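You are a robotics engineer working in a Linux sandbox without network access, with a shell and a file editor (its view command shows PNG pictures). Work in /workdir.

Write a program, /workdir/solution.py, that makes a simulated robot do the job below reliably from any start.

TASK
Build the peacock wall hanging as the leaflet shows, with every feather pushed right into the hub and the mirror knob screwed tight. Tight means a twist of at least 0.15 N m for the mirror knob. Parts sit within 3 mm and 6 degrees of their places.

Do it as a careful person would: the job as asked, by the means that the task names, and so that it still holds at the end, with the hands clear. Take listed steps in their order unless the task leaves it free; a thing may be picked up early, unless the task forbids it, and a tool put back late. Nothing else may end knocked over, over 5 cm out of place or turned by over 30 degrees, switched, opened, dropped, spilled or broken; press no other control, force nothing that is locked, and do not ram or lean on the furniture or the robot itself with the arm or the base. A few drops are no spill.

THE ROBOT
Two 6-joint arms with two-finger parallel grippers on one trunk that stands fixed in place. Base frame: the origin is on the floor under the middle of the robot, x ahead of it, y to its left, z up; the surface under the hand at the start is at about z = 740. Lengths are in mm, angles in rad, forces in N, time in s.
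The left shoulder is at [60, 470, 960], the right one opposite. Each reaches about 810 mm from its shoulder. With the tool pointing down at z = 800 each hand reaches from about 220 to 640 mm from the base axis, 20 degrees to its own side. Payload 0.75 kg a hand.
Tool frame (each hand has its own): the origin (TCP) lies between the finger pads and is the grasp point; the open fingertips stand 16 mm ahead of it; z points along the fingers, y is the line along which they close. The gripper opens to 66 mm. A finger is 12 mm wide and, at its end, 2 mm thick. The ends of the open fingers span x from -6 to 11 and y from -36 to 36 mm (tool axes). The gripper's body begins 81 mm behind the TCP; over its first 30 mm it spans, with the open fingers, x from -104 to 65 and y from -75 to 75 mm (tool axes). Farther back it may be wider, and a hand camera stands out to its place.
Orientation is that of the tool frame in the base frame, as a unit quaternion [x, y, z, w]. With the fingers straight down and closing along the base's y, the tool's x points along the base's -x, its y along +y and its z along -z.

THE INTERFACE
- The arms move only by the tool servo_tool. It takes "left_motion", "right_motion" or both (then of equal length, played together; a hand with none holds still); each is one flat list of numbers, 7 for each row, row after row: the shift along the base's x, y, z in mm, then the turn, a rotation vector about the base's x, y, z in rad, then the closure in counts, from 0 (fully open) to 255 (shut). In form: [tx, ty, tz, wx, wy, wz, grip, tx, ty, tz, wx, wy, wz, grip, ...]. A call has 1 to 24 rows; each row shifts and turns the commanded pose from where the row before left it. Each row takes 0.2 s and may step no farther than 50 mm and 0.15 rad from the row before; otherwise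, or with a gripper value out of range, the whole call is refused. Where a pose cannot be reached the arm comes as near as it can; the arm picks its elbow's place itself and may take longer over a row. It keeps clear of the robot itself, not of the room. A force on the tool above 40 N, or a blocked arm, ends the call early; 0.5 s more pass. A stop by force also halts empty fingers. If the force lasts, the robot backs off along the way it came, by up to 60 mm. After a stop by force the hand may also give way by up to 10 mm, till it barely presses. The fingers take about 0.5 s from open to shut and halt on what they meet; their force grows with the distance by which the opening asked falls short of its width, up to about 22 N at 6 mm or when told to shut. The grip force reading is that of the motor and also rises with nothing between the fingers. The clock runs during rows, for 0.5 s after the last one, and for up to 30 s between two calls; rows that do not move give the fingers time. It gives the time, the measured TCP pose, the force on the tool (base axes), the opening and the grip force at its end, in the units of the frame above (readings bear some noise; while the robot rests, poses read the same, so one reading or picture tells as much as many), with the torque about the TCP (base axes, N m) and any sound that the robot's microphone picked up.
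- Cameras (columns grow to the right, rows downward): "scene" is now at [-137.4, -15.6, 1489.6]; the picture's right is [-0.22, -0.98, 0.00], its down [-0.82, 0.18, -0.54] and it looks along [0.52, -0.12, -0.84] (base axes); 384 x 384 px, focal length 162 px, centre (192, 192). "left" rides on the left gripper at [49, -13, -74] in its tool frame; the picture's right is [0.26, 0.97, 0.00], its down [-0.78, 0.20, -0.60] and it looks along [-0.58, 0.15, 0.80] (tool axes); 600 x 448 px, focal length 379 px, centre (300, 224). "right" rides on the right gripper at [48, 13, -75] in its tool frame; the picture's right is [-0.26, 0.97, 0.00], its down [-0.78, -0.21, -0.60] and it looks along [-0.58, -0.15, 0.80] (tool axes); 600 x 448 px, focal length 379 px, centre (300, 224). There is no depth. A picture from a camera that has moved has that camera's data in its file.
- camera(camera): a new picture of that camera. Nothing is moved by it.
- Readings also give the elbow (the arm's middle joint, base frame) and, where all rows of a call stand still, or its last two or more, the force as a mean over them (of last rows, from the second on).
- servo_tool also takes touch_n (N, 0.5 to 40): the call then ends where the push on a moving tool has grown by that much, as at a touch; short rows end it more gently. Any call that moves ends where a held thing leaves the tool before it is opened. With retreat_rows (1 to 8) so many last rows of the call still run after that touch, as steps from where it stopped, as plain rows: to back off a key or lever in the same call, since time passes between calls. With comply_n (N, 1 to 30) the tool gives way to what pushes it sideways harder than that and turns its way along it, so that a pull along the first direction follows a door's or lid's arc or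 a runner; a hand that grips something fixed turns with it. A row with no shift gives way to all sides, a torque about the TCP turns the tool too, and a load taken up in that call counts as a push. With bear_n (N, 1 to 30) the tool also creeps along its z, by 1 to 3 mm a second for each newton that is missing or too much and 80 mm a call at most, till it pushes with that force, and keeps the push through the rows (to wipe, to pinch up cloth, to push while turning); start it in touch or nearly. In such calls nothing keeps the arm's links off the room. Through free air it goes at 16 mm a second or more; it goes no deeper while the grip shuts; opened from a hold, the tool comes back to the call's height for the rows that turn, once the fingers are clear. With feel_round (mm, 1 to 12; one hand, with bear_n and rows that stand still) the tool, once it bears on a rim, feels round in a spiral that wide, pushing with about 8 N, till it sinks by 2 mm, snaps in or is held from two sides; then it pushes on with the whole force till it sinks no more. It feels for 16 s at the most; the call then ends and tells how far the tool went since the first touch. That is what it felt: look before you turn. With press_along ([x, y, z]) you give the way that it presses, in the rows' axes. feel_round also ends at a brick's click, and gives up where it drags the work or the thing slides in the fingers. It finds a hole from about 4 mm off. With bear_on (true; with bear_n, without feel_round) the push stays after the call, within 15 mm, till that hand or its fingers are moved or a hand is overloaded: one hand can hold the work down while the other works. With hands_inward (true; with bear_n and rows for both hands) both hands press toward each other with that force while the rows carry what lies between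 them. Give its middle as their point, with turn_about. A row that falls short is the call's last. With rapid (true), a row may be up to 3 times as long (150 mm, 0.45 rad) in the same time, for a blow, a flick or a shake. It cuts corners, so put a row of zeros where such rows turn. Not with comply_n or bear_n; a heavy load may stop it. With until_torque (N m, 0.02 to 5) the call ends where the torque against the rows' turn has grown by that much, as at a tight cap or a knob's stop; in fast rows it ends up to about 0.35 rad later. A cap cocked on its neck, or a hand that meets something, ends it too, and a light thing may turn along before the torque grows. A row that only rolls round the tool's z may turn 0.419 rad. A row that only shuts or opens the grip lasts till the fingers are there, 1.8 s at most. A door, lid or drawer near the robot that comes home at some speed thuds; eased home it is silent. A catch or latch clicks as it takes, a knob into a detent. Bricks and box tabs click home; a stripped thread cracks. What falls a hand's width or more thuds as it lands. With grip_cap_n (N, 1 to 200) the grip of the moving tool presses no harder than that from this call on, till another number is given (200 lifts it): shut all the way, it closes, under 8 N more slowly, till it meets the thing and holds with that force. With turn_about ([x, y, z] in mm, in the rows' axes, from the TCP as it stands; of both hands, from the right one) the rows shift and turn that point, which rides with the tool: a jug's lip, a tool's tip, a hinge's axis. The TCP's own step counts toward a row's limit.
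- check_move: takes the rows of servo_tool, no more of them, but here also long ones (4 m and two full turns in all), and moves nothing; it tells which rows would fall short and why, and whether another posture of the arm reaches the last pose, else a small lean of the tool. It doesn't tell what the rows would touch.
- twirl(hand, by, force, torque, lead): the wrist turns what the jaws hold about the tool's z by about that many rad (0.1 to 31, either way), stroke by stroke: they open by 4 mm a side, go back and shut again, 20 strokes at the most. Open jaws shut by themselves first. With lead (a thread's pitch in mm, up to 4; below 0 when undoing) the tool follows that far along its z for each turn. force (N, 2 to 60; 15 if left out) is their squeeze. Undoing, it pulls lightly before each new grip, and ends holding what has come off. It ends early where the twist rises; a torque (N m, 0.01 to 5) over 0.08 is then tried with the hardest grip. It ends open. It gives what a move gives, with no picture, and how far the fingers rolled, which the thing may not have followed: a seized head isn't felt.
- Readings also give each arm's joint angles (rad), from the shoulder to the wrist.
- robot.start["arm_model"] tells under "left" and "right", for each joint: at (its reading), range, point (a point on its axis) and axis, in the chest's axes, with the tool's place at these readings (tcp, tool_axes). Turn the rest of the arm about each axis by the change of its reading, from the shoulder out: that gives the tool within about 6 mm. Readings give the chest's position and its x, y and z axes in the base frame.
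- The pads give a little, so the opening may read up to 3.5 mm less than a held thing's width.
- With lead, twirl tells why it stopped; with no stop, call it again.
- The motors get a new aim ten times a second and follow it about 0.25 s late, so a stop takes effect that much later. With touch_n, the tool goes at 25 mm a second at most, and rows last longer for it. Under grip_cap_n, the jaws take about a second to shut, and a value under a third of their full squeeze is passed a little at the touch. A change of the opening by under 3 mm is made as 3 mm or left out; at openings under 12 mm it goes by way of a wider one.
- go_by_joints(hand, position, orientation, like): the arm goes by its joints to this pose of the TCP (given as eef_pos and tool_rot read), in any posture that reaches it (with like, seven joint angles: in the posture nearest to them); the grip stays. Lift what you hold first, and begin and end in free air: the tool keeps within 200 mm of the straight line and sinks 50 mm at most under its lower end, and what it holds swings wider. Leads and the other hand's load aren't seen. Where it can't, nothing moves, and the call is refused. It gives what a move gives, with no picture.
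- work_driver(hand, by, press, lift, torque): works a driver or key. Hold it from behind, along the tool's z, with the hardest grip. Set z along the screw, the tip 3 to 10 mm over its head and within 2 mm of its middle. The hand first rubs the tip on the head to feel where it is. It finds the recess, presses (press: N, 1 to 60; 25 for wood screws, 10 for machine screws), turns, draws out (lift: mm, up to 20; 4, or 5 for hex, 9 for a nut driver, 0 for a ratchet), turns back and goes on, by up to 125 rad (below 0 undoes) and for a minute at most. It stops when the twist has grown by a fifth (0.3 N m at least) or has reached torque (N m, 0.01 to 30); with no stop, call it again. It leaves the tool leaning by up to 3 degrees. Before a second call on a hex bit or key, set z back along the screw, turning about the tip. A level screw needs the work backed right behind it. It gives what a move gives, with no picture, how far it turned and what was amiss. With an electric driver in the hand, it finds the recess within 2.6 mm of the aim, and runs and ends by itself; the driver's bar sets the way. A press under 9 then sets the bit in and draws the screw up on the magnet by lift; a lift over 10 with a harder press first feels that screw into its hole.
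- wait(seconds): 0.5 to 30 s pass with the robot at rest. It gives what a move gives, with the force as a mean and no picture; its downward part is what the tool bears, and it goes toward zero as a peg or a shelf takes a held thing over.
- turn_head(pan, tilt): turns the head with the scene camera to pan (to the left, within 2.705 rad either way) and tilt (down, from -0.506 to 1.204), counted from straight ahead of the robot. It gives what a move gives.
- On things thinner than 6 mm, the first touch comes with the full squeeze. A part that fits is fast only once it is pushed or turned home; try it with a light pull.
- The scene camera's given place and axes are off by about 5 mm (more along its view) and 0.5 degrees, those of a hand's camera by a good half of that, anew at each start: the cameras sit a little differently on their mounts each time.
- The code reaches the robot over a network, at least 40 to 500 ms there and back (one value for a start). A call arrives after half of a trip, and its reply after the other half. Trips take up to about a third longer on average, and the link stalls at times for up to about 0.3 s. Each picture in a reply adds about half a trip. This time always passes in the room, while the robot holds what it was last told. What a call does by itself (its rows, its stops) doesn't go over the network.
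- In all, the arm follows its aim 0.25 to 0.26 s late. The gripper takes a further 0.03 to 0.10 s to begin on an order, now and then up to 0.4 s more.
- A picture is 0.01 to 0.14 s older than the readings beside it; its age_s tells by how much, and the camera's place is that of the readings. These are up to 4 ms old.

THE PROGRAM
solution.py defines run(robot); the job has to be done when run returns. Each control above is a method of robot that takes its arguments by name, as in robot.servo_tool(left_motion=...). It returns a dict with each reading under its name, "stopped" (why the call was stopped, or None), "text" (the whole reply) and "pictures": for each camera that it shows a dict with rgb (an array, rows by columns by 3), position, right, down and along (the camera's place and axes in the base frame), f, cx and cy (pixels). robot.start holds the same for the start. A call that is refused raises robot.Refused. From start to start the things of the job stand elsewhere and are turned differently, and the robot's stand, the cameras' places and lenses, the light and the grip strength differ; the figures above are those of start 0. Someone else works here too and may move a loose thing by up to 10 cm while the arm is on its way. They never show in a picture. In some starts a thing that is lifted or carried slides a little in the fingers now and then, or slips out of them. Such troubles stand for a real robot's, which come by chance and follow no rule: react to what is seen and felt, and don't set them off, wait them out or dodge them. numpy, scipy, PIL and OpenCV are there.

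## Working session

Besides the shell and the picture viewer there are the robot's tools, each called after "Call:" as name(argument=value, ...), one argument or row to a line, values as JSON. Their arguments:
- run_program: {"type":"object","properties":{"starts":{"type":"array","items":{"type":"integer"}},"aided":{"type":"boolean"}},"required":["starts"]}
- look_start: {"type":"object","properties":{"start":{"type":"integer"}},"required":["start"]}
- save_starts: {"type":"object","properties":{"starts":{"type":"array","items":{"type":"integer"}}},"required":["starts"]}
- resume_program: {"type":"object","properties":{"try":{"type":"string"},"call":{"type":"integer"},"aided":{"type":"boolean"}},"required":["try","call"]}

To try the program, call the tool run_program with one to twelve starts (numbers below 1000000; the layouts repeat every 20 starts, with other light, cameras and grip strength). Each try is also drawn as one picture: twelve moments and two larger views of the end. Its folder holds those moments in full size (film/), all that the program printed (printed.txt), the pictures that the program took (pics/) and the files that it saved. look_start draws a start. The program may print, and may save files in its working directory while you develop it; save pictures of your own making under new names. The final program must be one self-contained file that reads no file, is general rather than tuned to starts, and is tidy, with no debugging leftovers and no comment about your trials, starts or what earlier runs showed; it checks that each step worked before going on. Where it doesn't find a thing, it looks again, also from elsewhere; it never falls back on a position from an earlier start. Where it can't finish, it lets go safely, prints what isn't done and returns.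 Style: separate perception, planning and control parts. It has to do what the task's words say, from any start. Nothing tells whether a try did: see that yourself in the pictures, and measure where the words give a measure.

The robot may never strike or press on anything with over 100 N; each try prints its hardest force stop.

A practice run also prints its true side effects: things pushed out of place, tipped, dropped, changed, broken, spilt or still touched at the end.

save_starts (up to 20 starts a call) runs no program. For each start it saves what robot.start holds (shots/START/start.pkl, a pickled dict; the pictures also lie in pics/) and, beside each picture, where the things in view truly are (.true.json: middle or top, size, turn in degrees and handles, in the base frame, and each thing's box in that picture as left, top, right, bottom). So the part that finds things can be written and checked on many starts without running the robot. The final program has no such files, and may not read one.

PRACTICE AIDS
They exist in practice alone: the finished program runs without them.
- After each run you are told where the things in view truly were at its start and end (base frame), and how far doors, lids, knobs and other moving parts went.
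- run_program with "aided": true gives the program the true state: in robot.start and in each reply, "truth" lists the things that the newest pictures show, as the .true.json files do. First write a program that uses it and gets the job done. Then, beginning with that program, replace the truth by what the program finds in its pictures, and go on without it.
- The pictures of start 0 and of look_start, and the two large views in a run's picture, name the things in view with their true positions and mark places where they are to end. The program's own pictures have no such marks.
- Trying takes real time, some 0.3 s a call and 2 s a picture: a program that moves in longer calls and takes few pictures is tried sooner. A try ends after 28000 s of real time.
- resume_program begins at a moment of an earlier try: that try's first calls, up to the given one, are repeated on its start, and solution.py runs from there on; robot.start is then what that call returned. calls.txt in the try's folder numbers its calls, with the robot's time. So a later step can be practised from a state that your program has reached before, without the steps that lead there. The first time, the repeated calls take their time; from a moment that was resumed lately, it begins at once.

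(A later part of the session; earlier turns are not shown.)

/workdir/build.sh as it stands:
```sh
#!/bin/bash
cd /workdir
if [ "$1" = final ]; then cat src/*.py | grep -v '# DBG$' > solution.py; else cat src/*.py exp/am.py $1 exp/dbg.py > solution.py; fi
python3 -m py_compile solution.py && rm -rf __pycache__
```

```bash
cd /workdir && cat src/50_control.py
```

```text
# ======================================================================================
# Control
# ======================================================================================

class Setback(Exception):
    """A step has not worked out; the job then looks again and plans anew."""


class Arm:
    """One arm. Its soft joints sag and stick, so every aim leads the wanted angles by that much."""
    STIFFNESS = np.array([80.0, 100.0, 120.0, 30.0, 30.0, 17.0]) * 1000

    def __init__(self, robot, side):
        self.robot, self.side, self.linkage = robot, side, Linkage(robot.start, side)
        self.offsets, self.asked, self.other = np.zeros(6), 66, None
        self.note(robot.start)
        self.way, self.trim = np.zeros(6), np.zeros(6)
        self.drift()

    def note(self, reply):
        self.reply = reply
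        self.opening = reply[self.side + "_gripper_width"]
        read = pose(reply[self.side + "_eef_pos"], Rotation.from_quat(reply[self.side + "_tool_rot"]).as_matrix())
        self.joints, solved = joints_of(reply[self.side + "_joint angles"]), self.linkage.solve(read)
        if solved is not None and np.abs(solved - self.joints).max() < 0.02:
            self.joints = (self.joints + solved) / 2

    def call(self, control, **arguments):
        try:
            self.note(control(**arguments))
        except self.robot.Refused as refusal:
            self.drift()
            raise Setback(f"a move was refused: {refusal}") from refusal

    def drift(self):
        """After a move of either arm has ended early, the robot aims at about where this one stands."""
        self.aim, self.command, self.adrift = self.joints, self.linkage.forward(self.joints), True

    @property
    def tool(self):
        """Where the tool truly is."""
        return self.linkage.forward(self.joints + self.offsets)

    @property
    def twist(self):
        """The torque in N m with which the tool is turned clockwise, as seen from above."""
        return self.reply[self.side + "_wrist_torque"][2]

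    def reaches(self, tool, margin=0.006):
        joints = self.linkage.solve(tool)
        return joints is not None and self.linkage.slack(joints - self.offsets) > margin

    def joints_for(self, tool):
        if not self.reaches(tool, 0.0):
            raise Setback("a pose is out of reach")
        return self.linkage.solve(tool) - self.offsets

    def lead(self, joints, way):
        """How far an aim has to lie beyond the joints for them to go on moving that way."""
        reach = norm((self.linkage.chain(joints)[1][3] - self.linkage.shoulder)[:2]) / 100
        sag = np.array([0, 2.8 - 4.9 * reach, -4.4 - 1.15 * reach, 0, 0, 0])
        play = np.array([4.0, 1.4 + 2.5 * reach, 7.5, 2.7, 2.0, 4.0])
        return (sag + way * play) / 1000

    def strain(self, joints, force):
        """How far an aim has to lie beyond the joints for the tool to bear with a force."""
        return 0 if force is None else self.linkage.jacobian(joints + self.offsets)[:3].T @ force / self.STIFFNESS

    def anchor(self):
        """Makes sure of where the robot is aiming, after something else than rows has moved it."""
        aim = self.joints + self.lead(self.joints, 0)
        tool = self.linkage.forward(aim)
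        self.call(self.robot.go_by_joints, hand=self.side, position=tool[:3, 3].tolist(),
                  orientation=Rotation.from_matrix(tool[:3, :3]).as_quat().tolist(), like=np.insert(aim, 2, 0).tolist())
        self.aim, self.command, self.way, self.adrift = aim, tool, np.zeros(6), False

    def rows_to(self, aim):
        """The rows from the present aim to a new one, in the steps that the robot resolves."""
        for count in range(1, 200):
            tools = [self.linkage.forward(joints) for joints in np.linspace(self.aim, aim, count + 1)]
            steps = [step_between(a, b) for a, b in zip(tools, tools[1:])]
            if all(norm(step[:3]) < 48 and norm(step[3:]) < 0.145 for step in steps) and (
                    np.abs(aim - self.aim).max() < 0.3 * count):
                break
        self.aim, rows = aim, []
        for tool in tools[1:]:
            step = step_between(self.command, tool)
            step = np.r_[step[:3].round(1), step[3:].round(4)]
            self.command = stepped(self.command, step)
            rows.append([*step, round(255 * (1 - self.asked / 66))])
        return rows

    def send(self, aims):
        rows = [row for aim in aims for row in self.rows_to(aim)]
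        for first in range(0, len(rows), 24):
            self.call(self.robot.servo_tool, **{self.side + "_motion": np.ravel(rows[first:first + 24]).tolist()})
            if self.reply["stopped"] or "out of reach" in self.reply["text"]:
                log("STOP", self.reply["text"].split("\n")[-1])  # DBG
                self.other.note(self.reply)
                self.other.drift()
                self.drift()
                raise Setback(self.reply["stopped"] or "the arm fell short")

    def follow(self, path, force=None, learn=False):
        """Runs through joint angles; with a force, the tool bears that way while it does."""
        aims, last = [], self.joints
        for joints in path:
            self.way = np.where(np.abs(joints - last) > 0.0004, np.sign(joints - last), self.way)
            aims.append(joints + self.lead(joints, self.way) + self.trim + self.strain(joints, force))
            last = joints
        self.send(aims + aims[-1:])
        if learn:
            self.trim += 0.25 * np.clip(path[-1] - self.joints, -0.006, 0.006)

    def glide(self, *tools, speed=10.0, **options):
        """Straight moves of the tool from pose to pose, by speed mm a row."""
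        path = []
        for start, end in zip((self.tool, *tools), tools):
            step = step_between(start, end)
            count = int(np.ceil(max(norm(step[:3]), 200 * norm(step[3:]), 0.1) / speed))
            path += [self.joints_for(stepped(start, step * (i + 1) / count)) for i in range(count)]
        if np.abs(np.diff([self.joints, *path], axis=0)).max() > 0.5:
            raise Setback("the wrist would have to swing round")
        self.follow(path, **options)

    def roll(self, by):
        """Turns the tool about its own axis, while all other joints keep still."""
        self.send([self.aim + np.r_[np.zeros(5), self.linkage.sense * by]] * 2)

    def rest(self, force=None):
        """Takes all strain off the joints but that of a force; a stop has done so already."""
        self.way = np.zeros(6)
        if not self.adrift:
            self.send([self.joints + self.lead(self.joints, 0) + self.trim + self.strain(self.joints, force)])

    def set_opening(self, opening):
        """The fingers go to this opening during the next move."""
        self.asked = np.clip(opening, 0, 66)

    def grip(self, opening):
        self.set_opening(opening)
        self.send([self.aim] * 4)


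class Hand:
    """What one arm does with things. load is the part that it holds, at the pose held in the tool frame."""
    TIP_DIP = 0.045
    SQUEEZE = 6.5
    HOLDING_FORCE = 3.5
    THREADING_FORCE = 1.5
    NUDGING_FORCE = 1.5
    DRAG_LAG = 7.0
    LEAST_TWIST = 0.15
    MOST_TWIST = 0.3
    TWIST_MARGIN = 0.12
    KNOB_OPENING = 43

    def __init__(self, arm, bench, planner):
        self.arm, self.bench, self.planner, self.vision = arm, bench, planner, bench.vision
        self.load = self.held = self.grasp = None
        self.engaged = self.parked = self.snug = False
        self.twists, self.peaks = [], []

    def within_reach(self, tool):
        nearer = self.planner.drawn_in(self.arm, tool)
        if nearer is None:
            raise Setback("a pose is out of reach")
        return nearer

    def rise(self, height=TRAVEL_Z):
        """Straight up, and inward where the arm is too short for that."""
        arm, tool = self.arm, self.arm.tool
        if tool[2, 3] < height - 5:
            stops = [self.planner.drawn_in(arm, raised(tool, by)) for by in np.linspace(0, height - tool[2, 3], 4)[1:]]
            if stops[0] is not None:
                arm.glide(*[stop for stop in stops if stop is not None], speed=12)
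        if arm.adrift:
            arm.anchor()

    def run_along(self, path):
        if path is None:
            raise Setback("there is no way to a pose")
        if path:
            before = [self.arm.joints, *path][-2]
            run_in = (path[-1] - before) * min(0.5, 0.06 / np.abs(path[-1] - before).max())
            self.parked = False
            self.arm.follow([*path[:-1], path[-1] - run_in, path[-1]])

    def travel(self, tool):
        self.rise()
        self.run_along(self.planner.route(self.arm, tool, hand_points(66)))

    def lift(self):
        """A feather whose stem is in the hub or under the body is drawn out first."""
        place = self.whereabouts()
        if "feather" in self.load.shape.name and place[2, 3] < 6 and place[:2, 0] @ place[:2, 3] > 0:
            if by := way_out(self.bench.board.shape, place, 5):
                self.arm.glide(self.tool_for(place @ flat(by, 0)), speed=3)
        self.rise(self.arm.tool[2, 3] + 26)
        if not self.load.tumbled:
            self.sight_load()

    def carry(self, tool):
        """Brings the part in the fingers over a pose of the tool."""
        points = np.r_[hand_points(round(self.grasp.width)), apply(self.held, self.load.shape.corners)]
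        goal = self.within_reach(raised(tool, max(20, TRAVEL_Z - tool[2, 3])))
        self.run_along(self.planner.carrying_route(self.arm, goal, points))

    def park(self):
        if not self.parked:
            self.travel(self.planner.parking(self.arm))
            self.parked = True

    def look_from(self, tool):
        self.arm.set_opening(66)
        self.travel(tool)
        return self.vision.shoot(self.arm)

    def hover(self, tool):
        """Goes to where the camera has a good look before the tool comes down to a pose."""
        self.travel(self.within_reach(raised(tool, max(LOOK_HEIGHT, TRAVEL_Z - tool[2, 3]))))

    def take(self, move):
        """Comes down from above a thing and shuts the fingers on it."""
        arm, thing, before = self.arm, move.thing, move.tool
        arm.glide(self.within_reach(shifted(raised(before, 40), before[:3, 0] * (8, 8, 0))), learn=True)
        if not thing.tumbled:
            thing.stirred(1.5, 0.02)
            if not self.vision.follow(self.vision.shoot(arm), thing) or norm((move.tool - before)[:3, 3]) > 7:
                raise Setback(f"the {thing.shape.name} is not where it was")
        arm.set_opening(move.opening)
        way = thing.place[:3, :3] @ move.grasp.way
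        arm.glide(shifted(move.tool, way * (16 + 10 * thing.tumbled)), speed=6, learn=True)
        arm.glide(move.tool, speed=3)
        log("  down", st(step_between(move.tool, arm.tool)), move.opening)  # DBG
        if arm.tool[2, 3] > move.tool[2, 3] + 3:
            thing.stirred()
            raise Setback(f"the fingers did not get round the {thing.shape.name}")
        self.grasp = move.grasp
        self.held = inverse(move.grasp.squared) if thing.tumbled else inverse(arm.tool) @ thing.place
        arm.grip(move.grasp.width - self.SQUEEZE)
        thing.stirred()
        log("  grip", arm.opening, move.grasp.width)  # DBG
        if not self.pinches() or arm.opening > move.grasp.width + 1.2 + 4 * thing.tumbled:
            raise Setback(f"the fingers missed the {thing.shape.name}")
        if thing is not self.bench.board:
            self.load = thing
            self.bench.forget(thing)

    def let_go(self, by=10):
        arm = self.arm
        arm.rest()
        arm.grip(arm.opening + by)
        part = self.unload()
        if part and part.tumbled:
            arm.glide(self.within_reach(arm.tool @ pose(-25 * UP)), speed=4)
        self.rise(max(TRAVEL_Z, arm.tool[2, 3] + 40))

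    def unload(self):
        """Notes where the part has left the fingers, and returns it."""
        part, self.load, self.engaged = self.load, None, False
        if part:
            self.bench.last_seen[part.shape] = apply(self.arm.tool @ self.held, part.shape.centre)
        return part

    def pinches(self):
        return self.arm.opening > self.arm.asked + 1.5

    def holds(self):
        return self.load is not None and self.pinches()

    def sight_load(self):
        """Takes a picture and measures how the part sits in the fingers."""
        if not self.holds():
            raise Setback(f"the {self.load.shape.name} has slipped out")
        picture, shape = self.vision.shoot(self.arm), self.load.shape
        self.bench.hide_behind_board(picture)
        fit = self.vision.in_hand(picture, shape, self.held)
        log("    in hand", fit.matched, fit.expected, st(step_between(self.held, self.vision.mounts[self.arm] @ fit.frame)), self.arm.opening)  # DBG
        if fit.convinces(0.35):
            self.held = self.vision.mounts[self.arm] @ fit.frame
        elif self.grasp.final:
            raise Setback(f"the {shape.name} does not show in the fingers")
        picture.solids = self.load.solids(inverse(self.vision.mounts[self.arm]) @ self.held)
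        return picture

    def sight(self, touched=False):
        """Measures the part and the board, and returns the part's pose in the board's frame."""
        board = self.bench.board
        board.stirred(*((3.0, 0.04) if touched else (0.7, 0.006)))
        before = board.place  # DBG
        picture = self.sight_load()
        seen = self.vision.follow(picture, board, roam=0 if self.engaged else 120)
        if not (seen or self.engaged) and self.bench.in_view(picture, board) > 60:
            self.rise(TRAVEL_Z + 60)
            if not self.vision.follow(self.sight_load(), board, roam=140):
                raise Setback("the board does not show")
        place = self.whereabouts()
        log("  sight", desc(inverse(self.aimed.place) @ place), "board moved", st(step_between(before, board.place)), *sounds(self.arm))  # DBG
        return place

    def whereabouts(self):
        """The pose of the part in the fingers, in the board's frame."""
        return inverse(self.bench.board.place) @ self.arm.tool @ self.held

    def tool_for(self, place):
        """The tool's pose that puts the part at a place in the board's frame; it leans if the wrist needs that."""
        tool = self.bench.board.place @ place @ inverse(self.held)
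        axis = np.cross(UP, heading(self.arm.linkage.polar(tool[:3, 3])[0]))
        leaning = (turning_about(apply(tool, FINGERTIP), rot(axis * lean * side)) @ tool
                   for lean, side in product((0, 0.02, 0.04, 0.07, 0.11, 0.16), (-1, 1)))
        return next(filter(self.arm.reaches, leaning), tool)

    def enter(self, seat, gate):
        """Brings the part past the slot's mouth or a pin's top."""
        arm, distance = self.arm, seat.gates[gate]
        if seat.slides:
            ready = seat.before(stand_off(self.bench.board.shape, seat), 8, self.TIP_DIP)
            way = [seat.before(distance + 5, -1, self.TIP_DIP), seat.before(distance - 9, -1, self.TIP_DIP)]
        else:
            ready, way = seat.before(distance + 5.5), [seat.before(distance - 5)]
        bias = np.zeros(3)
        for attempt in range(8 if seat.slides else 5):
            if attempt and seat.slides:
                arm.glide(self.tool_for(way[0]), speed=4)
            arm.glide(self.tool_for(ready), speed=5, learn=not attempt and not gate)
            self.engaged = gate > 0
            self.sight(touched=attempt > 0)
            self.engaged = True
            arm.glide(*(self.tool_for(shifted(place, -bias)) for place in way), speed=2)
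            place = self.sight(touched=True)
            aside = seat.aside(place, gate) * (gate == 0)
            if not seat.has_taken(place, gate) and (not seat.slides or seat.miss(place)[0] < distance - 0.7):
                self.feel_way_in(seat, gate, way[-1], aside)
                place = self.sight(touched=True)
            if seat.has_taken(place, gate):
                return
            bias = np.clip(bias + 0.6 * aside, -4, 4)
            log("RETRY enter", seat.shape.name)  # DBG
        self.engaged = gate > 0
        raise Setback(f"the {seat.shape.name} does not go in")

    def feel_way_in(self, seat, gate, place, aside):
        """Aims at a place past the gate in ever wider circles until the part is in; on one pin already, it swings."""
        for angles in np.arange(16 if seat.slides else 44).reshape(-1, 4) * np.pi / 4:
            places = []
            for angle, radius in zip(angles, (1 + angles / 9) / (1 + gate)):
                turn = turning_about(np.r_[STUD, 0], rot_z(gate * radius * np.sin(angle / 2) / 40))
                places.append(shifted(place @ turn, (heading(angle) - 0.6 * aside / max(norm(aside), 1)) * radius))
            self.arm.glide(*map(self.tool_for, places), speed=6)
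            log("    feel %.1f" % radius, desc(inverse(seat.place) @ self.whereabouts()))  # DBG
            if seat.has_taken(self.whereabouts(), gate):
                return

    def press_home(self, seat):
        arm = self.arm
        inward = -(self.bench.board.place @ seat.place)[:3, :3] @ seat.entry
        if seat.slides:
            arm.glide(self.tool_for(seat.before(4, 0, 0.01)), speed=2)
        for force in (2, 3, 4.5, 6) if seat.slides else (2, 5):
            arm.glide(self.tool_for(seat.before(-1)), speed=1.5, force=inward * force)
            if seat.miss(self.sight(touched=True))[0] < (0.7 if seat.slides else 2.5):
                return
            log("RETRY press", seat.shape.name)  # DBG

    def mount(self, seat):
        """Sets the part in the fingers into its seat and lets go of it."""
        self.aimed = seat  # DBG
        place = self.whereabouts()
        self.engaged = seat.has_taken(place)
        if self.engaged:
            place = self.sight(touched=True)
        else:
            self.lift()
            lined_up = seat.before(stand_off(self.bench.board.shape, seat))
            for _ in range(3):
                self.carry(self.tool_for(lined_up))
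                place = self.sight()
                if norm((place - lined_up)[:2, 3]) < 15:
                    break
            if self.planner.seat_effort(self.arm, inverse(self.held), seat, self.bench.board.place, 0.01) == np.inf:
                raise Setback("the seat is out of reach with this grasp")
        for gate in range(len(seat.gates)):
            if not seat.has_taken(place, gate):
                self.enter(seat, gate)
        if seat is not KNOB_SEAT:
            self.press_home(seat)
        self.let_go()

    def bear_on(self, tool, force):
        """Comes down on something with shut fingers."""
        arm = self.arm
        arm.set_opening(0)
        self.travel(self.within_reach(raised(tool, 70)))
        arm.glide(raised(tool, 10), learn=True)
        arm.glide(raised(tool, -2), speed=2, force=-UP * force)
        log("  holding", desc(tool), st(step_between(tool, arm.tool)), arm.reply[arm.side + "_ft_force"])  # DBG

    def nudge(self, move):
        """Pushes a part along its ground."""
        self.planner.misses.append(apply(move.tool, FINGERTIP))
        self.bear_on(move.tool, self.NUDGING_FORCE)
        move.thing.put(move.place, (10, 10, 1.5, 0.3))
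        self.arm.glide(raised(move.tool, -2), speed=3, force=-UP * self.NUDGING_FORCE)
        self.rise()

    def screw(self):
        """Turns the knob down, stroke by stroke, until its twist has clearly passed the least; tells whether it has.

        A free knob is gripped on the wrist's axis so as not to shake the board, a snug one in the pads' middle.
        """
        self.arm.set_opening(self.KNOB_OPENING)
        self.travel(self.planner.over_knob(self.arm, self.bench.board.place, 20))
        for _ in range(16):
            self.stroke(down=self.grip_knob(FINGERTIP[0] * self.snug) < 2.8)
            self.arm.rest()
            self.arm.grip(self.KNOB_OPENING)
            if sum(max(peak - self.LEAST_TWIST, 0) for peak in self.peaks) > self.TWIST_MARGIN:
                return True
            back = self.planner.over_knob(self.arm, self.bench.board.place, 20)
            self.arm.follow([self.arm.joints_for(tool) for tool in (raised(self.arm.tool, 6), back)])
        return False

    def grip_knob(self, off_axis):
        """Comes down on the knob on the stud and grips it hard; returns its height over home."""
        arm, board = self.arm, self.bench.board
        picture = self.vision.shoot(arm)
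        board.stirred()
        before = board.place  # DBG
        if not self.vision.follow(picture, board, roam=100):
            raise Setback("the board does not show")
        place = self.bench.check(picture, KNOB_SEAT)
        log("  knob", place is not None and desc(inverse(KNOB_SEAT.place) @ place), "board moved", st(step_between(before, board.place)))  # DBG
        if place is None:
            raise Setback("the knob does not show on the stud")
        height, tool = KNOB_SEAT.miss(place)[0], self.planner.over_knob(arm, board.place, 20)
        if norm((tool - arm.tool)[:2, 3]) > 10:
            raise Setback("the board has moved")
        arm.glide(raised(tool, max(height, 2.5) - 20) @ flat(-off_axis, 0), speed=2)
        log("  knob at", apply(inverse(arm.tool) @ board.place, np.r_[STUD, 40]).round(1))  # DBG
        arm.grip(2 * (KNOB_RADIUS - self.SQUEEZE))
        log("  knob at", apply(inverse(arm.tool) @ board.place, np.r_[STUD, 40]).round(1))  # DBG
        if not self.pinches():
            raise Setback("the knob is not on the stud")
        return height

    def stroke(self, down):
        """Turns the knob until it resists; once it is down, notes how far the twist rises over a free knob's."""
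        arm, peak, start, opening = self.arm, 0.0, self.arm.tool, self.arm.opening
        step, self.snug = 0.15 if down else 0.6, down
        self.peaks.append(0.0)
        arm.rest(-UP * self.THREADING_FORCE)
        for _ in range(round(2 * STROKE / step)):
            arm.roll(step)
            self.twists.append(arm.twist)
            rise = arm.twist - np.median(self.twists)
            peak = max(peak, rise)
            self.peaks[-1] = peak * down
            log("    roll %.2f twist %.2f" % ((_ + 1) * step, arm.twist), arm.reply[arm.side + "_ft_force"], arm.opening, st(step_between(start, arm.tool)), arm.reply[arm.other.side + "_ft_force"], *sounds(arm))  # DBG
            slipping = peak > 0.14 and rise < peak - 0.1 or arm.opening < opening - 2
            if peak > self.MOST_TWIST or slipping or norm((arm.tool - start)[:2, 3]) > 10:
                return
        self.snug = down and peak > 0.12

    def put_down(self, place):
        arm, part = self.arm, self.load
        self.lift()
        tool = place @ self.grasp.release
        self.carry(tool)
        if not part.tumbled:
            self.sight_load()
            levelled = place @ inverse(self.held)
            if not part.shape.round and self.planner.effort(arm, levelled, 0.02) < np.inf:
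                tool = levelled
            tool = raised(tool, place[2, 3] + 0.5 - apply(tool @ self.held, part.shape.rim)[:, 2].min())
        arm.glide(raised(tool, 14), learn=True)
        arm.glide(tool, speed=3)
        lying = arm.tool @ self.held
        log("  release", desc(lying), st(step_between(tool, arm.tool)))  # DBG
        self.let_go(66 if part.tumbled and abs(self.held[1, 2]) < 0.5 else 10)
        if not part.tumbled:
            self.bench.loose.append(part.put(flat(*lying[:2, 3], place[2, 3], yaw_of(lying)), (4, 4, 1.5, 0.1)))

    def drag(self, place):
        """Draws the board along the table; the arm gives under the pull, so it aims a little farther."""
        shift, start = (place - self.bench.board.place)[:3, 3] * (1, 1, 0), self.arm.tool
        try:
            self.arm.glide(self.within_reach(shifted(start, shift + unit(shift) * self.DRAG_LAG)), speed=4)
        finally:
            for thing in self.bench.board_and_riders():
                thing.put(shifted(thing.place, (self.arm.tool - start)[:3, 3] * (1, 1, 0)), (10, 10, 0.5, 0.2))
        self.let_go(14)

    def set_aside(self):
        """Puts the part in the fingers down on the nearest free place."""
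        self.grasp = copy(self.grasp)
        self.grasp.final = False
        for place in self.planner.free_places(self.load, self.arm.tool[:3, 3]):
            if self.planner.room_to_let_go(self.arm, self.load, self.grasp, place):
                return self.put_down(place)

    def recover(self):
        """After a setback, leaves the hand empty and clear of everything."""
        for attempt in range(4):
            try:
                if self.holds() and not self.engaged and attempt < 2:
                    self.set_aside()
                if self.pinches():
                    self.let_go()
                self.unload()
                return self.rise()
            except Exception as setback:
                if not isinstance(setback, Setback): log("PRINT CRASH", _trace())  # DBG
                print("Setback:", setback)
```

```bash
cd /workdir && ./build.sh final && cp solution.py /tmp/final_064.py && rm -rf /tmp/src_064 && cp -r src /tmp/src_064 && wc -l solution.py && awk 'length>120' solution.py | head; grep -n "log(\|DBG\|truth\|open(" solution.py | head; python3 -m pyflakes solution.py 2>&1 | head; head -40 solution.py
```

```text
2781 solution.py
311:        edges["contrast"] = strength * np.log(np.add(COLOURS[right], 12.0) / np.add(COLOURS[left], 12.0))
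671:                        for values in (profile, np.log(profile + 12)))
759:    logs = np.log(np.asarray(rgb, np.float32) + 12)
966:        logs = np.log(self.view.rgb[np.abs(self.y[:, 0]) < 620] + 12.0)
python3.13: No module named pyflakes
"""Builds the peacock wall hanging: nine feathers, two wings, the body and the mirror knob.

Parts of this file: geometry, models of the things, perception, planning, control, the job.
Lengths are in mm, angles in rad, forces in N. A pose is a 4 x 4 matrix.
"""
from collections import Counter
from copy import copy
from functools import cache, cached_property
from itertools import islice, product

import cv2
import numpy as np
from scipy import fft
from scipy.optimize import linear_sum_assignment
from scipy.spatial.transform import Rotation

# ======================================================================================
# Geometry
# ======================================================================================

UP = np.array([0.0, 0.0, 1.0])
DEG = np.pi / 180


def rot(vector):
    return cv2.Rodrigues(np.asarray(vector, float))[0]


def rot_x(angle):
    c, s = np.cos(angle), np.sin(angle)
    return np.array([[1, 0, 0], [0, c, -s], [0, s, c]])


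def rot_y(angle):
    c, s = np.cos(angle), np.sin(angle)
    return np.array([[c, 0, s], [0, 1, 0], [-s, 0, c]])


def rot_z(angle):
    c, s = np.cos(angle), np.sin(angle)
```

Call:
run_program(
  starts=[6600,6601,6602,6603,6604,6605,6606,6607,6608,6609,6610,6613],
)

```text
start 6600: the program ran to its end; ended at 1326 s after 686 calls; force stops 0; side effects: none; picture: runs/064_start6600/film.png
truly, at the start (base frame, mm): peacock board middle [408.0, -76.0, 766.0], turned 9.0 degrees; long feather middle [252.0, 247.0, 750.0], turned -91.0 degrees; short feather middle [286.0, -267.0, 750.0], turned 167.0 degrees; long feather middle [310.0, 247.0, 750.0], turned -91.0 degrees; short feather middle [300.0, -322.0, 750.0], turned 0.0 degrees; long feather middle [368.0, 246.0, 750.0], turned -91.0 degrees; short feather middle [300.0, -378.0, 750.0], turned 0.0 degrees; long feather middle [426.0, 245.0, 750.0], turned -91.0 degrees; short feather middle [300.0, -434.0, 750.0], turned 0.0 degrees; long feather middle [645.0, 282.0, 745.0], turned -51.0 degrees; peacock wing middle [411.0, -301.0, 750.0], turned -90.0 degrees; peacock wing middle [499.0, -303.0, 750.0], turned -90.0 degrees; peacock body middle [477.0, -417.0, 750.0], turned -90.0 degrees; mirror knob middle [374.0, -416.0, 752.0], turned -90.0 degrees; peacock piece tray middle [400.0, -350.0, 746.0], turned -90.0 degrees; long feather tray middle [368.0, 246.0, 746.0], turned -91.0 degrees
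truly, at the end (base frame, mm): peacock board middle [364.0, -55.0, 766.0], turned 4.0 degrees; long feather middle [362.0, -15.0, 755.0], turned 94.0 degrees; short feather middle [420.0, -64.0, 755.0], turned 35.0 degrees; long feather middle [282.0, -90.0, 755.0], turned 173.0 degrees; short feather middle [384.0, -37.0, 755.0], turned 76.0 degrees; long feather middle [308.0, -38.0, 755.0], turned 134.0 degrees; short feather middle [310.0, -71.0, 755.0], turned 154.0 degrees; long feather middle [417.0, -31.0, 755.0], turned 54.0 degrees; short feather middle [341.0, -41.0, 755.0], turned 113.0 degrees; long feather middle [449.0, -79.0, 755.0], turned 14.0 degrees; peacock wing middle [337.0, -119.0, 770.0], turned 4.0 degrees; peacock wing middle [399.0, -115.0, 770.0], turned 3.0 degrees; peacock body middle [368.0, -85.0, 780.0], turned 3.0 degrees; peacock piece tray middle [400.0, -350.0, 746.0], turned -90.0 degrees; long feather tray middle [368.0, 246.0, 746.0], turned -91.0 degrees
Setback: stopped in row 4 (right hand): the held thing left the tool; the commanded pose is now the measured one
The peacock is built, and its knob is tight.

start 6601: the program ran to its end; ended at 1282 s after 745 calls; force stops 0; side effects: none; picture: runs/064_start6601/film.png
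truly, at the start (base frame, mm): peacock board middle [417.0, -65.0, 766.0], turned -177.0 degrees; long feather middle [285.0, 269.0, 750.0], turned -72.0 degrees; long feather middle [340.0, 287.0, 750.0], turned -72.0 degrees; short feather middle [305.0, -359.0, 750.0], turned 47.0 degrees; long feather middle [395.0, 305.0, 750.0], turned -72.0 degrees; short feather middle [312.0, -415.0, 750.0], turned 12.0 degrees; long feather middle [451.0, 323.0, 750.0], turned -72.0 degrees; short feather middle [323.0, -470.0, 750.0], turned 12.0 degrees; long feather middle [512.0, 367.0, 750.0], turned -66.0 degrees; peacock wing middle [394.0, -359.0, 750.0], turned 31.0 degrees; peacock wing middle [490.0, -320.0, 750.0], turned 155.0 degrees; peacock body middle [492.0, -417.0, 750.0], turned -78.0 degrees; mirror knob middle [392.0, -437.0, 752.0], turned -78.0 degrees; long feather tray middle [395.0, 305.0, 746.0], turned -72.0 degrees; peacock piece tray middle [404.0, -367.0, 746.0], turned -78.0 degrees; peacock leaflet middle [742.0, -71.0, 873.0], turned -78.0 degrees
truly, at the end (base frame, mm): peacock board middle [377.0, -72.0, 766.0], turned -176.0 degrees; long feather middle [291.0, -50.0, 755.0], turned -165.0 degrees; long feather middle [324.0, -97.0, 755.0], turned -125.0 degrees; long feather middle [433.0, -88.0, 755.0], turned -46.0 degrees; short feather middle [321.0, -65.0, 755.0], turned -144.0 degrees; long feather middle [379.0, -112.0, 755.0], turned -86.0 degrees; peacock wing middle [403.0, -9.0, 770.0], turned -175.0 degrees; peacock wing middle [340.0, -13.0, 770.0], turned -175.0 degrees; peacock body middle [373.0, -42.0, 780.0], turned -174.0 degrees; mirror knob middle [372.0, -16.0, 792.0], turned -86.0 degrees; peacock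 piece tray middle [404.0, -367.0, 746.0], turned -78.0 degrees; long feather tray middle [395.0, 305.0, 746.0], turned -72.0 degrees
The peacock is built, and its knob is tight.

start 6602: the program ran to its end; ended at 1595 s after 878 calls; force stops 0; side effects: none; picture: runs/064_start6602/film.png
truly, at the start (base frame, mm): peacock board middle [412.0, 76.0, 766.0], turned -15.0 degrees; long feather middle [276.0, 454.0, 750.0], turned -103.0 degrees; short feather middle [309.0, -177.0, 750.0], turned -56.0 degrees; long feather middle [333.0, 441.0, 750.0], turned -103.0 degrees; short feather middle [286.0, -234.0, 750.0], turned -7.0 degrees; long feather middle [389.0, 428.0, 750.0], turned -103.0 degrees; short feather middle [279.0, -290.0, 750.0], turned -7.0 degrees; long feather middle [446.0, 415.0, 750.0], turned -103.0 degrees; short feather middle [272.0, -345.0, 750.0], turned -7.0 degrees; long feather middle [502.0, 401.0, 750.0], turned -103.0 degrees; peacock wing middle [400.0, -206.0, 750.0], turned 151.0 degrees; peacock wing middle [488.0, -204.0, 750.0], turned 139.0 degrees; peacock body middle [449.0, -351.0, 750.0], turned -97.0 degrees; mirror knob middle [348.0, -337.0, 752.0], turned -97.0 degrees; long feather tray middle [389.0, 428.0, 746.0], turned -103.0 degrees; peacock leaflet middle [741.0, 96.0, 873.0], turned -82.0 degrees
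truly, at the end (base frame, mm): peacock board middle [374.0, 29.0, 766.0], turned -15.0 degrees; long feather middle [285.0, 22.0, 755.0], turned 155.0 degrees; short feather middle [357.0, 49.0, 755.0], turned 95.0 degrees; long feather middle [385.0, 68.0, 755.0], turned 75.0 degrees; short feather middle [399.0, 39.0, 755.0], turned 56.0 degrees; long feather middle [432.0, 35.0, 755.0], turned 35.0 degrees; short feather middle [425.0, 3.0, 755.0], turned 15.0 degrees; long feather middle [327.0, 63.0, 755.0], turned 114.0 degrees; short feather middle [318.0, 31.0, 755.0], turned 134.0 degrees; long feather middle [447.0, -21.0, 755.0], turned -5.0 degrees; peacock wing middle [328.0, -23.0, 770.0], turned -15.0 degrees; peacock wing middle [389.0, -39.0, 770.0], turned -15.0 degrees; peacock body middle [368.0, 0.0, 780.0], turned -15.0 degrees; mirror knob middle [360.0, -26.0, 792.0], turned -87.0 degrees; long feather tray middle [389.0, 428.0, 746.0], turned -103.0 degrees; peacock piece tray middle [382.0, -274.0, 746.0], turned -97.0 degrees
Setback: the knob is not where it was
The peacock is built, and its knob is tight.

start 6603: the program ran to its end; ended at 1238 s after 737 calls; force stops 0; side effects: none; picture: runs/064_start6603/film.png
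truly, at the start (base frame, mm): peacock board middle [481.0, 7.0, 766.0], turned 5.0 degrees; long feather middle [369.0, 314.0, 750.0], turned -82.0 degrees; short feather middle [400.0, -266.0, 750.0], turned 0.0 degrees; long feather middle [427.0, 322.0, 750.0], turned -82.0 degrees; short feather middle [400.0, -322.0, 750.0], turned 0.0 degrees; long feather middle [484.0, 330.0, 750.0], turned -82.0 degrees; short feather middle [400.0, -378.0, 750.0], turned 0.0 degrees; long feather middle [542.0, 338.0, 750.0], turned -82.0 degrees; short feather middle [400.0, -434.0, 750.0], turned 0.0 degrees; long feather middle [599.0, 346.0, 750.0], turned -82.0 degrees; peacock wing middle [487.0, -268.0, 750.0], turned -176.0 degrees; peacock wing middle [599.0, -303.0, 750.0], turned -90.0 degrees; peacock body middle [577.0, -417.0, 750.0], turned -90.0 degrees; mirror knob middle [474.0, -416.0, 752.0], turned -90.0 degrees; peacock piece tray middle [500.0, -350.0, 746.0], turned -90.0 degrees
truly, at the end (base frame, mm): peacock board middle [393.0, -21.0, 766.0], turned -3.0 degrees; long feather middle [395.0, 20.0, 755.0], turned 87.0 degrees; short feather middle [448.0, -35.0, 755.0], turned 30.0 degrees; long feather middle [447.0, -2.0, 755.0], turned 49.0 degrees; short feather middle [372.0, -3.0, 755.0], turned 107.0 degrees; long feather middle [340.0, 3.0, 755.0], turned 126.0 degrees; short feather middle [337.0, -30.0, 755.0], turned 147.0 degrees; long feather middle [308.0, -47.0, 755.0], turned 167.0 degrees; short feather middle [415.0, -6.0, 755.0], turned 69.0 degrees; long feather middle [475.0, -54.0, 755.0], turned 7.0 degrees; peacock wing middle [359.0, -81.0, 770.0], turned -3.0 degrees; peacock body middle [393.0, -51.0, 780.0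], turned -3.0 degrees; long feather tray middle [484.0, 330.0, 746.0], turned -82.0 degrees; peacock piece tray middle [500.0, -350.0, 746.0], turned -90.0 degrees
The peacock is built, and its knob is tight.

start 6604: the program ran to its end; ended at 1190 s after 725 calls; force stops 0; side effects: none; picture: runs/064_start6604/film.png
truly, at the start (base frame, mm): peacock board middle [428.0, -32.0, 766.0], turned -25.0 degrees; long feather middle [332.0, 273.0, 750.0], turned -81.0 degrees; short feather middle [331.0, -268.0, 750.0], turned -84.0 degrees; long feather middle [389.0, 282.0, 750.0], turned -81.0 degrees; short feather middle [322.0, -327.0, 750.0], turned -5.0 degrees; long feather middle [446.0, 291.0, 750.0], turned -81.0 degrees; short feather middle [317.0, -382.0, 750.0], turned -5.0 degrees; long feather middle [504.0, 301.0, 750.0], turned -81.0 degrees; short feather middle [312.0, -438.0, 750.0], turned -5.0 degrees; long feather middle [561.0, 310.0, 750.0], turned -81.0 degrees; peacock wing middle [423.0, -291.0, 750.0], turned 63.0 degrees; peacock wing middle [519.0, -308.0, 750.0], turned -30.0 degrees; peacock body middle [490.0, -437.0, 750.0], turned -95.0 degrees; mirror knob middle [388.0, -427.0, 752.0], turned -95.0 degrees; peacock piece tray middle [419.0, -363.0, 746.0], turned -95.0 degrees; long feather tray middle [446.0, 291.0, 746.0], turned -81.0 degrees
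truly, at the end (base frame, mm): peacock board middle [386.0, -47.0, 766.0], turned -25.0 degrees; long feather middle [298.0, -38.0, 755.0], turned 144.0 degrees; short feather middle [412.0, -42.0, 755.0], turned 46.0 degrees; long feather middle [403.0, -11.0, 755.0], turned 65.0 degrees; short feather middle [331.0, -35.0, 755.0], turned 125.0 degrees; long feather middle [444.0, -52.0, 755.0], turned 25.0 degrees; short feather middle [373.0, -24.0, 755.0], turned 85.0 degrees; long feather middle [346.0, -5.0, 755.0], turned 104.0 degrees; short feather middle [431.0, -81.0, 755.0], turned 6.0 degrees; long feather middle [450.0, -109.0, 755.0], turned -15.0 degrees; peacock wing middle [332.0, -90.0, 770.0], turned -25.0 degrees; peacock wing middle [388.0, -116.0, 770.0], turned -25.0 degrees; peacock body middle [374.0, -75.0, 780.0], turned -25.0 degrees; peacock piece tray middle [419.0, -363.0, 746.0], turned -95.0 degrees; long feather tray middle [446.0, 291.0, 746.0], turned -81.0 degrees
The peacock is built, and its knob is tight.

start 6605: the program ran to its end; ended at 1531 s after 705 calls; force stops 0; side effects: none; picture: runs/064_start6605/film.png
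truly, at the start (base frame, mm): peacock board middle [450.0, 102.0, 766.0], turned 10.0 degrees; long feather middle [322.0, 421.0, 750.0], turned -97.0 degrees; short feather middle [353.0, -171.0, 750.0], turned 169.0 degrees; long feather middle [380.0, 413.0, 750.0], turned -97.0 degrees; short feather middle [346.0, -222.0, 750.0], turned -4.0 degrees; long feather middle [437.0, 406.0, 750.0], turned -97.0 degrees; short feather middle [342.0, -278.0, 750.0], turned -4.0 degrees; long feather middle [495.0, 399.0, 750.0], turned -97.0 degrees; short feather middle [339.0, -334.0, 750.0], turned -4.0 degrees; long feather middle [553.0, 391.0, 750.0], turned -97.0 degrees; peacock wing middle [454.0, -250.0, 750.0], turned -106.0 degrees; peacock wing middle [552.0, -187.0, 750.0], turned -135.0 degrees; peacock body middle [516.0, -328.0, 750.0], turned -94.0 degrees; mirror knob middle [414.0, -320.0, 752.0], turned -94.0 degrees; long feather tray middle [437.0, 406.0, 746.0], turned -97.0 degrees; peacock leaflet middle [752.0, 118.0, 873.0], turned -90.0 degrees
truly, at the end (base frame, mm): peacock board middle [380.0, 51.0, 766.0], turned 10.0 degrees; long feather middle [322.0, 61.0, 755.0], turned 141.0 degrees; short feather middle [356.0, 62.0, 755.0], turned 120.0 degrees; long feather middle [431.0, 80.0, 755.0], turned 58.0 degrees; short feather middle [437.0, 48.0, 755.0], turned 40.0 degrees; long feather middle [467.0, 37.0, 755.0], turned 21.0 degrees; short feather middle [399.0, 70.0, 755.0], turned 80.0 degrees; long feather middle [373.0, 92.0, 755.0], turned 100.0 degrees; short feather middle [327.0, 29.0, 755.0], turned 159.0 degrees; long feather middle [302.0, 8.0, 755.0], turned 180.0 degrees; peacock wing middle [360.0, -15.0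, 770.0], turned 9.0 degrees; peacock wing middle [421.0, -5.0, 770.0], turned 9.0 degrees; peacock body middle [386.0, 22.0, 780.0], turned 9.0 degrees; mirror knob middle [389.0, -5.0, 792.0], turned -121.0 degrees; long feather tray middle [437.0, 406.0, 746.0], turned -97.0 degrees; peacock piece tray middle [444.0, -256.0, 746.0], turned -94.0 degrees
Setback: the board is not where it was
The peacock is built, and its knob is tight.

start 6606: the program ran to its end; ended at 1976 s after 1063 calls; force stops 0; side effects: none; picture: runs/064_start6606/film.png
truly, at the start (base frame, mm): peacock board middle [502.0, 119.0, 766.0], turned -164.0 degrees; long feather middle [365.0, 491.0, 750.0], turned -98.0 degrees; short feather middle [403.0, -134.0, 750.0], turned -2.0 degrees; long feather middle [422.0, 483.0, 750.0], turned -98.0 degrees; short feather middle [400.0, -190.0, 750.0], turned -2.0 degrees; long feather middle [479.0, 475.0, 750.0], turned -98.0 degrees; short feather middle [398.0, -246.0, 750.0], turned -2.0 degrees; long feather middle [537.0, 467.0, 750.0], turned -98.0 degrees; short feather middle [396.0, -302.0, 750.0], turned -2.0 degrees; long feather middle [707.0, 431.0, 745.0], turned 45.0 degrees; peacock wing middle [489.0, -127.0, 750.0], turned -64.0 degrees; peacock wing middle [573.0, -210.0, 750.0], turned 80.0 degrees; peacock body middle [573.0, -292.0, 750.0], turned -92.0 degrees; mirror knob middle [471.0, -287.0, 752.0], turned -92.0 degrees; peacock piece tray middle [499.0, -222.0, 746.0], turned -92.0 degrees; long feather tray middle [479.0, 475.0, 746.0], turned -98.0 degrees
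truly, at the end (base frame, mm): peacock board middle [439.0, 99.0, 766.0], turned -159.0 degrees; long feather middle [395.0, 61.0, 755.0], turned -110.0 degrees; short feather middle [465.0, 92.0, 755.0], turned -50.0 degrees; long feather middle [452.0, 61.0, 755.0], turned -71.0 degrees; short feather middle [382.0, 92.0, 755.0], turned -131.0 degrees; long feather middle [350.0, 96.0, 755.0], turned -148.0 degrees; short feather middle [424.0, 77.0, 755.0], turned -88.0 degrees; long feather middle [506.0, 158.0, 755.0], turned 11.0 degrees; short feather middle [486.0, 131.0, 755.0], turned -9.0 degrees; long feather middle [498.0, 100.0, 755.0], turned -29.0 degrees; peacock wing middle [445.0, 169.0, 770.0], turned -157.0 degrees; peacock wing middle [387.0, 146.0, 770.0], turned -159.0 degrees; peacock body middle [427.0, 127.0, 780.0], turned -158.0 degrees; mirror knob middle [418.0, 152.0, 792.0], turned 55.0 degrees; long feather tray middle [479.0, 475.0, 746.0], turned -98.0 degrees; peacock piece tray middle [501.0, -226.0, 746.0], turned -92.0 degrees
Setback: the short feather is not where it was
Setback: the left wing does not show in the fingers
Setback: the left wing does not go in
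The peacock is built, and its knob is tight.

start 6607: the program ran to its end; ended at 1603 s after 834 calls; force stops 0; side effects: none; picture: runs/064_start6607/film.png
truly, at the start (base frame, mm): peacock board middle [492.0, -14.0, 766.0], turned 173.0 degrees; long feather middle [370.0, 342.0, 750.0], turned -96.0 degrees; short feather middle [411.0, -282.0, 750.0], turned -3.0 degrees; long feather middle [428.0, 336.0, 750.0], turned -96.0 degrees; short feather middle [408.0, -338.0, 750.0], turned -3.0 degrees; long feather middle [486.0, 330.0, 750.0], turned -96.0 degrees; short feather middle [405.0, -394.0, 750.0], turned -3.0 degrees; long feather middle [543.0, 324.0, 750.0], turned -96.0 degrees; short feather middle [402.0, -450.0, 750.0], turned -3.0 degrees; long feather middle [719.0, 306.0, 745.0], turned -126.0 degrees; peacock wing middle [494.0, -283.0, 750.0], turned 159.0 degrees; peacock wing middle [589.0, -279.0, 750.0], turned -116.0 degrees; peacock body middle [579.0, -443.0, 750.0], turned -93.0 degrees; mirror knob middle [477.0, -436.0, 752.0], turned -93.0 degrees; long feather tray middle [486.0, 330.0, 746.0], turned -96.0 degrees; peacock piece tray middle [507.0, -371.0, 746.0], turned -93.0 degrees
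truly, at the end (base frame, mm): peacock board middle [404.0, -19.0, 766.0], turned 174.0 degrees; long feather middle [456.0, -46.0, 755.0], turned -57.0 degrees; short feather middle [381.0, -33.0, 755.0], turned -115.0 degrees; long feather middle [491.0, 1.0, 755.0], turned -17.0 degrees; short feather middle [461.0, -13.0, 755.0], turned -36.0 degrees; long feather middle [325.0, 19.0, 755.0], turned -176.0 degrees; short feather middle [351.0, -1.0, 755.0], turned -156.0 degrees; long feather middle [348.0, -34.0, 755.0], turned -136.0 degrees; short feather middle [425.0, -37.0, 755.0], turned -76.0 degrees; long feather middle [400.0, -59.0, 755.0], turned -96.0 degrees; peacock wing middle [442.0, 39.0, 770.0], turned 174.0 degrees; peacock wing middle [380.0, 45.0, 770.0], turned 174.0 degrees; peacock body middle [407.0, 11.0, 780.0], turned 173.0 degrees; mirror knob middle [411.0, 37.0, 792.0], turned -118.0 degrees; peacock piece tray middle [507.0, -371.0, 746.0], turned -93.0 degrees; long feather tray middle [486.0, 330.0, 746.0], turned -96.0 degrees
Setback: the long feather is not where it was
The peacock is built, and its knob is tight.

start 6608: the program ran to its end; ended at 1231 s after 697 calls; force stops 0; side effects: none; picture: runs/064_start6608/film.png
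truly, at the start (base frame, mm): peacock board middle [437.0, 41.0, 766.0], turned -160.0 degrees; long feather middle [328.0, 379.0, 750.0], turned -99.0 degrees; short feather middle [327.0, -179.0, 750.0], turned 1.0 degrees; long feather middle [385.0, 371.0, 750.0], turned -99.0 degrees; short feather middle [328.0, -235.0, 750.0], turned 1.0 degrees; long feather middle [443.0, 362.0, 750.0], turned -99.0 degrees; short feather middle [329.0, -291.0, 750.0], turned 1.0 degrees; long feather middle [500.0, 353.0, 750.0], turned -99.0 degrees; short feather middle [330.0, -347.0, 750.0], turned 1.0 degrees; long feather middle [557.0, 345.0, 750.0], turned -99.0 degrees; peacock wing middle [426.0, -177.0, 750.0], turned -76.0 degrees; peacock wing middle [527.0, -213.0, 750.0], turned -89.0 degrees; peacock body middle [506.0, -327.0, 750.0], turned -89.0 degrees; mirror knob middle [404.0, -328.0, 752.0], turned -89.0 degrees; peacock piece tray middle [428.0, -261.0, 746.0], turned -89.0 degrees; long feather tray middle [443.0, 362.0, 746.0], turned -99.0 degrees
truly, at the end (base frame, mm): peacock board middle [360.0, 48.0, 766.0], turned -156.0 degrees; long feather middle [425.0, 109.0, 755.0], turned 13.0 degrees; short feather middle [346.0, 25.0, 755.0], turned -86.0 degrees; long feather middle [376.0, 11.0, 755.0], turned -67.0 degrees; short feather middle [387.0, 43.0, 755.0], turned -45.0 degrees; long feather middle [319.0, 8.0, 755.0], turned -106.0 degrees; short feather middle [406.0, 82.0, 755.0], turned -7.0 degrees; long feather middle [418.0, 51.0, 755.0], turned -27.0 degrees; short feather middle [305.0, 37.0, 755.0], turned -124.0 degrees; long feather middle [272.0, 42.0, 755.0], turned -146.0 degrees; peacock wing middle [364.0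, 117.0, 770.0], turned -156.0 degrees; peacock wing middle [307.0, 92.0, 770.0], turned -157.0 degrees; peacock body middle [347.0, 75.0, 780.0], turned -156.0 degrees; mirror knob middle [337.0, 100.0, 792.0], turned -102.0 degrees; long feather tray middle [443.0, 362.0, 746.0], turned -99.0 degrees; peacock piece tray middle [428.0, -261.0, 746.0], turned -89.0 degrees
The peacock is built, and its knob is tight.

start 6609: the program ran to its end; ended at 1411 s after 800 calls; force stops 0; side effects: none; picture: runs/064_start6609/film.png
truly, at the start (base frame, mm): peacock board middle [397.0, -26.0, 766.0], turned 168.0 degrees; long feather middle [276.0, 405.0, 750.0], turned -98.0 degrees; short feather middle [291.0, -228.0, 750.0], turned 169.0 degrees; long feather middle [334.0, 398.0, 750.0], turned -98.0 degrees; short feather middle [282.0, -275.0, 750.0], turned 0.0 degrees; long feather middle [391.0, 390.0, 750.0], turned -98.0 degrees; short feather middle [282.0, -331.0, 750.0], turned 0.0 degrees; long feather middle [449.0, 382.0, 750.0], turned -98.0 degrees; short feather middle [283.0, -387.0, 750.0], turned 0.0 degrees; long feather middle [634.0, 363.0, 745.0], turned -101.0 degrees; peacock wing middle [407.0, -301.0, 750.0], turned 90.0 degrees; peacock wing middle [473.0, -227.0, 750.0], turned 83.0 degrees; peacock body middle [459.0, -369.0, 750.0], turned -90.0 degrees; mirror knob middle [357.0, -368.0, 752.0], turned -90.0 degrees; peacock piece tray middle [382.0, -302.0, 746.0], turned -90.0 degrees; long feather tray middle [391.0, 390.0, 746.0], turned -98.0 degrees
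truly, at the end (base frame, mm): peacock board middle [362.0, 32.0, 766.0], turned 179.0 degrees; long feather middle [359.0, -8.0, 755.0], turned -94.0 degrees; short feather middle [383.0, 16.0, 755.0], turned -73.0 degrees; long feather middle [279.0, 66.0, 755.0], turned -173.0 degrees; short feather middle [339.0, 17.0, 755.0], turned -113.0 degrees; long feather middle [448.0, 61.0, 755.0], turned -10.0 degrees; short feather middle [307.0, 46.0, 755.0], turned -150.0 degrees; long feather middle [307.0, 13.0, 755.0], turned -131.0 degrees; short feather middle [417.0, 44.0, 755.0], turned -33.0 degrees; long feather middle [415.0, 10.0, 755.0], turned -54.0 degrees; peacock wing middle [395.0, 94.0, 770.0], turned 178.0 degrees; peacock wing middle [333.0, 95.0, 770.0], turned 179.0 degrees; peacock body middle [361.0, 63.0, 780.0], turned 179.0 degrees; mirror knob middle [364.0, 89.0, 792.0], turned -126.0 degrees; long feather tray middle [391.0, 390.0, 746.0], turned -98.0 degrees; peacock piece tray middle [382.0, -302.0, 746.0], turned -90.0 degrees
Setback: the fingers did not get round the long feather
Setback: stopped in row 3 (left hand): the held thing left the tool; the commanded pose is now the measured one
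The peacock is built, and its knob is tight.

start 6610: the program ran to its end; ended at 1817 s after 924 calls; force stops 0; side effects: none; picture: runs/064_start6610/film.png
truly, at the start (base frame, mm): peacock board middle [421.0, -4.0, 766.0], turned 162.0 degrees; long feather middle [299.0, 315.0, 750.0], turned -87.0 degrees; short feather middle [329.0, -242.0, 750.0], turned 167.0 degrees; long feather middle [357.0, 318.0, 750.0], turned -87.0 degrees; short feather middle [341.0, -320.0, 750.0], turned -3.0 degrees; long feather middle [415.0, 321.0, 750.0], turned -87.0 degrees; short feather middle [338.0, -375.0, 750.0], turned -3.0 degrees; long feather middle [472.0, 324.0, 750.0], turned -87.0 degrees; short feather middle [336.0, -431.0, 750.0], turned -3.0 degrees; long feather middle [671.0, 310.0, 745.0], turned -130.0 degrees; peacock wing middle [434.0, -290.0, 750.0], turned -73.0 degrees; peacock wing middle [527.0, -267.0, 750.0], turned 23.0 degrees; peacock body middle [513.0, -422.0, 750.0], turned -93.0 degrees; mirror knob middle [411.0, -417.0, 752.0], turned -93.0 degrees; peacock piece tray middle [439.0, -352.0, 746.0], turned -93.0 degrees; long feather tray middle [415.0, 321.0, 746.0], turned -87.0 degrees
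truly, at the end (base frame, mm): peacock board middle [343.0, -5.0, 766.0], turned 166.0 degrees; long feather middle [286.0, -11.0, 755.0], turned -144.0 degrees; short feather middle [362.0, -26.0, 755.0], turned -82.0 degrees; long feather middle [431.0, 3.0, 755.0], turned -25.0 degrees; short feather middle [293.0, 20.0, 755.0], turned -162.0 degrees; long feather middle [334.0, -45.0, 755.0], turned -103.0 degrees; short feather middle [319.0, -15.0, 755.0], turned -122.0 degrees; long feather middle [270.0, 44.0, 755.0], turned 177.0 degrees; short feather middle [401.0, -7.0, 755.0], turned -44.0 degrees; long feather middle [391.0, -38.0, 755.0], turned -65.0 degrees; peacock wing middle [389.0, 47.0, 770.0], turned 166.0 degrees; peacock wing middle [328.0, 63.0, 770.0], turned 165.0 degrees; peacock body middle [350.0, 25.0, 780.0], turned 166.0 degrees; mirror knob middle [357.0, 50.0, 792.0], turned -75.0 degrees; peacock piece tray middle [440.0, -352.0, 746.0], turned -93.0 degrees; long feather tray middle [414.0, 321.0, 746.0], turned -87.0 degrees
Setback: the seat is out of reach with this grasp
Setback: the seat is out of reach with this grasp
The peacock is built, and its knob is tight.

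start 6613: the program ran to its end; ended at 1606 s after 759 calls; force stops 0; side effects: none; picture: runs/064_start6613/film.png
truly, at the start (base frame, mm): peacock board middle [379.0, -107.0, 766.0], turned -166.0 degrees; long feather middle [259.0, 271.0, 750.0], turned -98.0 degrees; short feather middle [312.0, -330.0, 750.0], turned 151.0 degrees; long feather middle [317.0, 264.0, 750.0], turned -98.0 degrees; short feather middle [292.0, -383.0, 750.0], turned 2.0 degrees; long feather middle [374.0, 256.0, 750.0], turned -98.0 degrees; short feather middle [294.0, -439.0, 750.0], turned 2.0 degrees; long feather middle [432.0, 248.0, 750.0], turned -98.0 degrees; short feather middle [296.0, -495.0, 750.0], turned 2.0 degrees; long feather middle [489.0, 241.0, 750.0], turned -98.0 degrees; peacock wing middle [407.0, -320.0, 750.0], turned 2.0 degrees; peacock wing middle [480.0, -405.0, 750.0], turned -74.0 degrees; peacock body middle [472.0, -472.0, 750.0], turned -88.0 degrees; mirror knob middle [369.0, -475.0, 752.0], turned -88.0 degrees; peacock piece tray middle [393.0, -408.0, 746.0], turned -88.0 degrees; long feather tray middle [374.0, 256.0, 746.0], turned -98.0 degrees
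truly, at the end (base frame, mm): peacock board middle [381.0, -66.0, 766.0], turned -166.0 degrees; long feather middle [391.0, -105.0, 755.0], turned -77.0 degrees; short feather middle [324.0, -66.0, 755.0], turned -138.0 degrees; long feather middle [293.0, -56.0, 755.0], turned -158.0 degrees; long feather middle [455.0, -18.0, 755.0], turned 3.0 degrees; short feather middle [364.0, -87.0, 755.0], turned -97.0 degrees; long feather middle [439.0, -73.0, 755.0], turned -37.0 degrees; long feather middle [333.0, -99.0, 755.0], turned -117.0 degrees; peacock wing middle [397.0, 2.0, 770.0], turned -165.0 degrees; peacock wing middle [337.0, -14.0, 770.0], turned -166.0 degrees; peacock body middle [373.0, -37.0, 780.0], turned -165.0 degrees; mirror knob middle [368.0, -11.0, 792.0], turned -116.0 degrees; peacock piece tray middle [393.0, -408.0, 746.0], turned -88.0 degrees; long feather tray middle [374.0, 256.0, 746.0], turned -98.0 degrees
Setback: the long feather is not where it was
The peacock is built, and its knob is tight.
```

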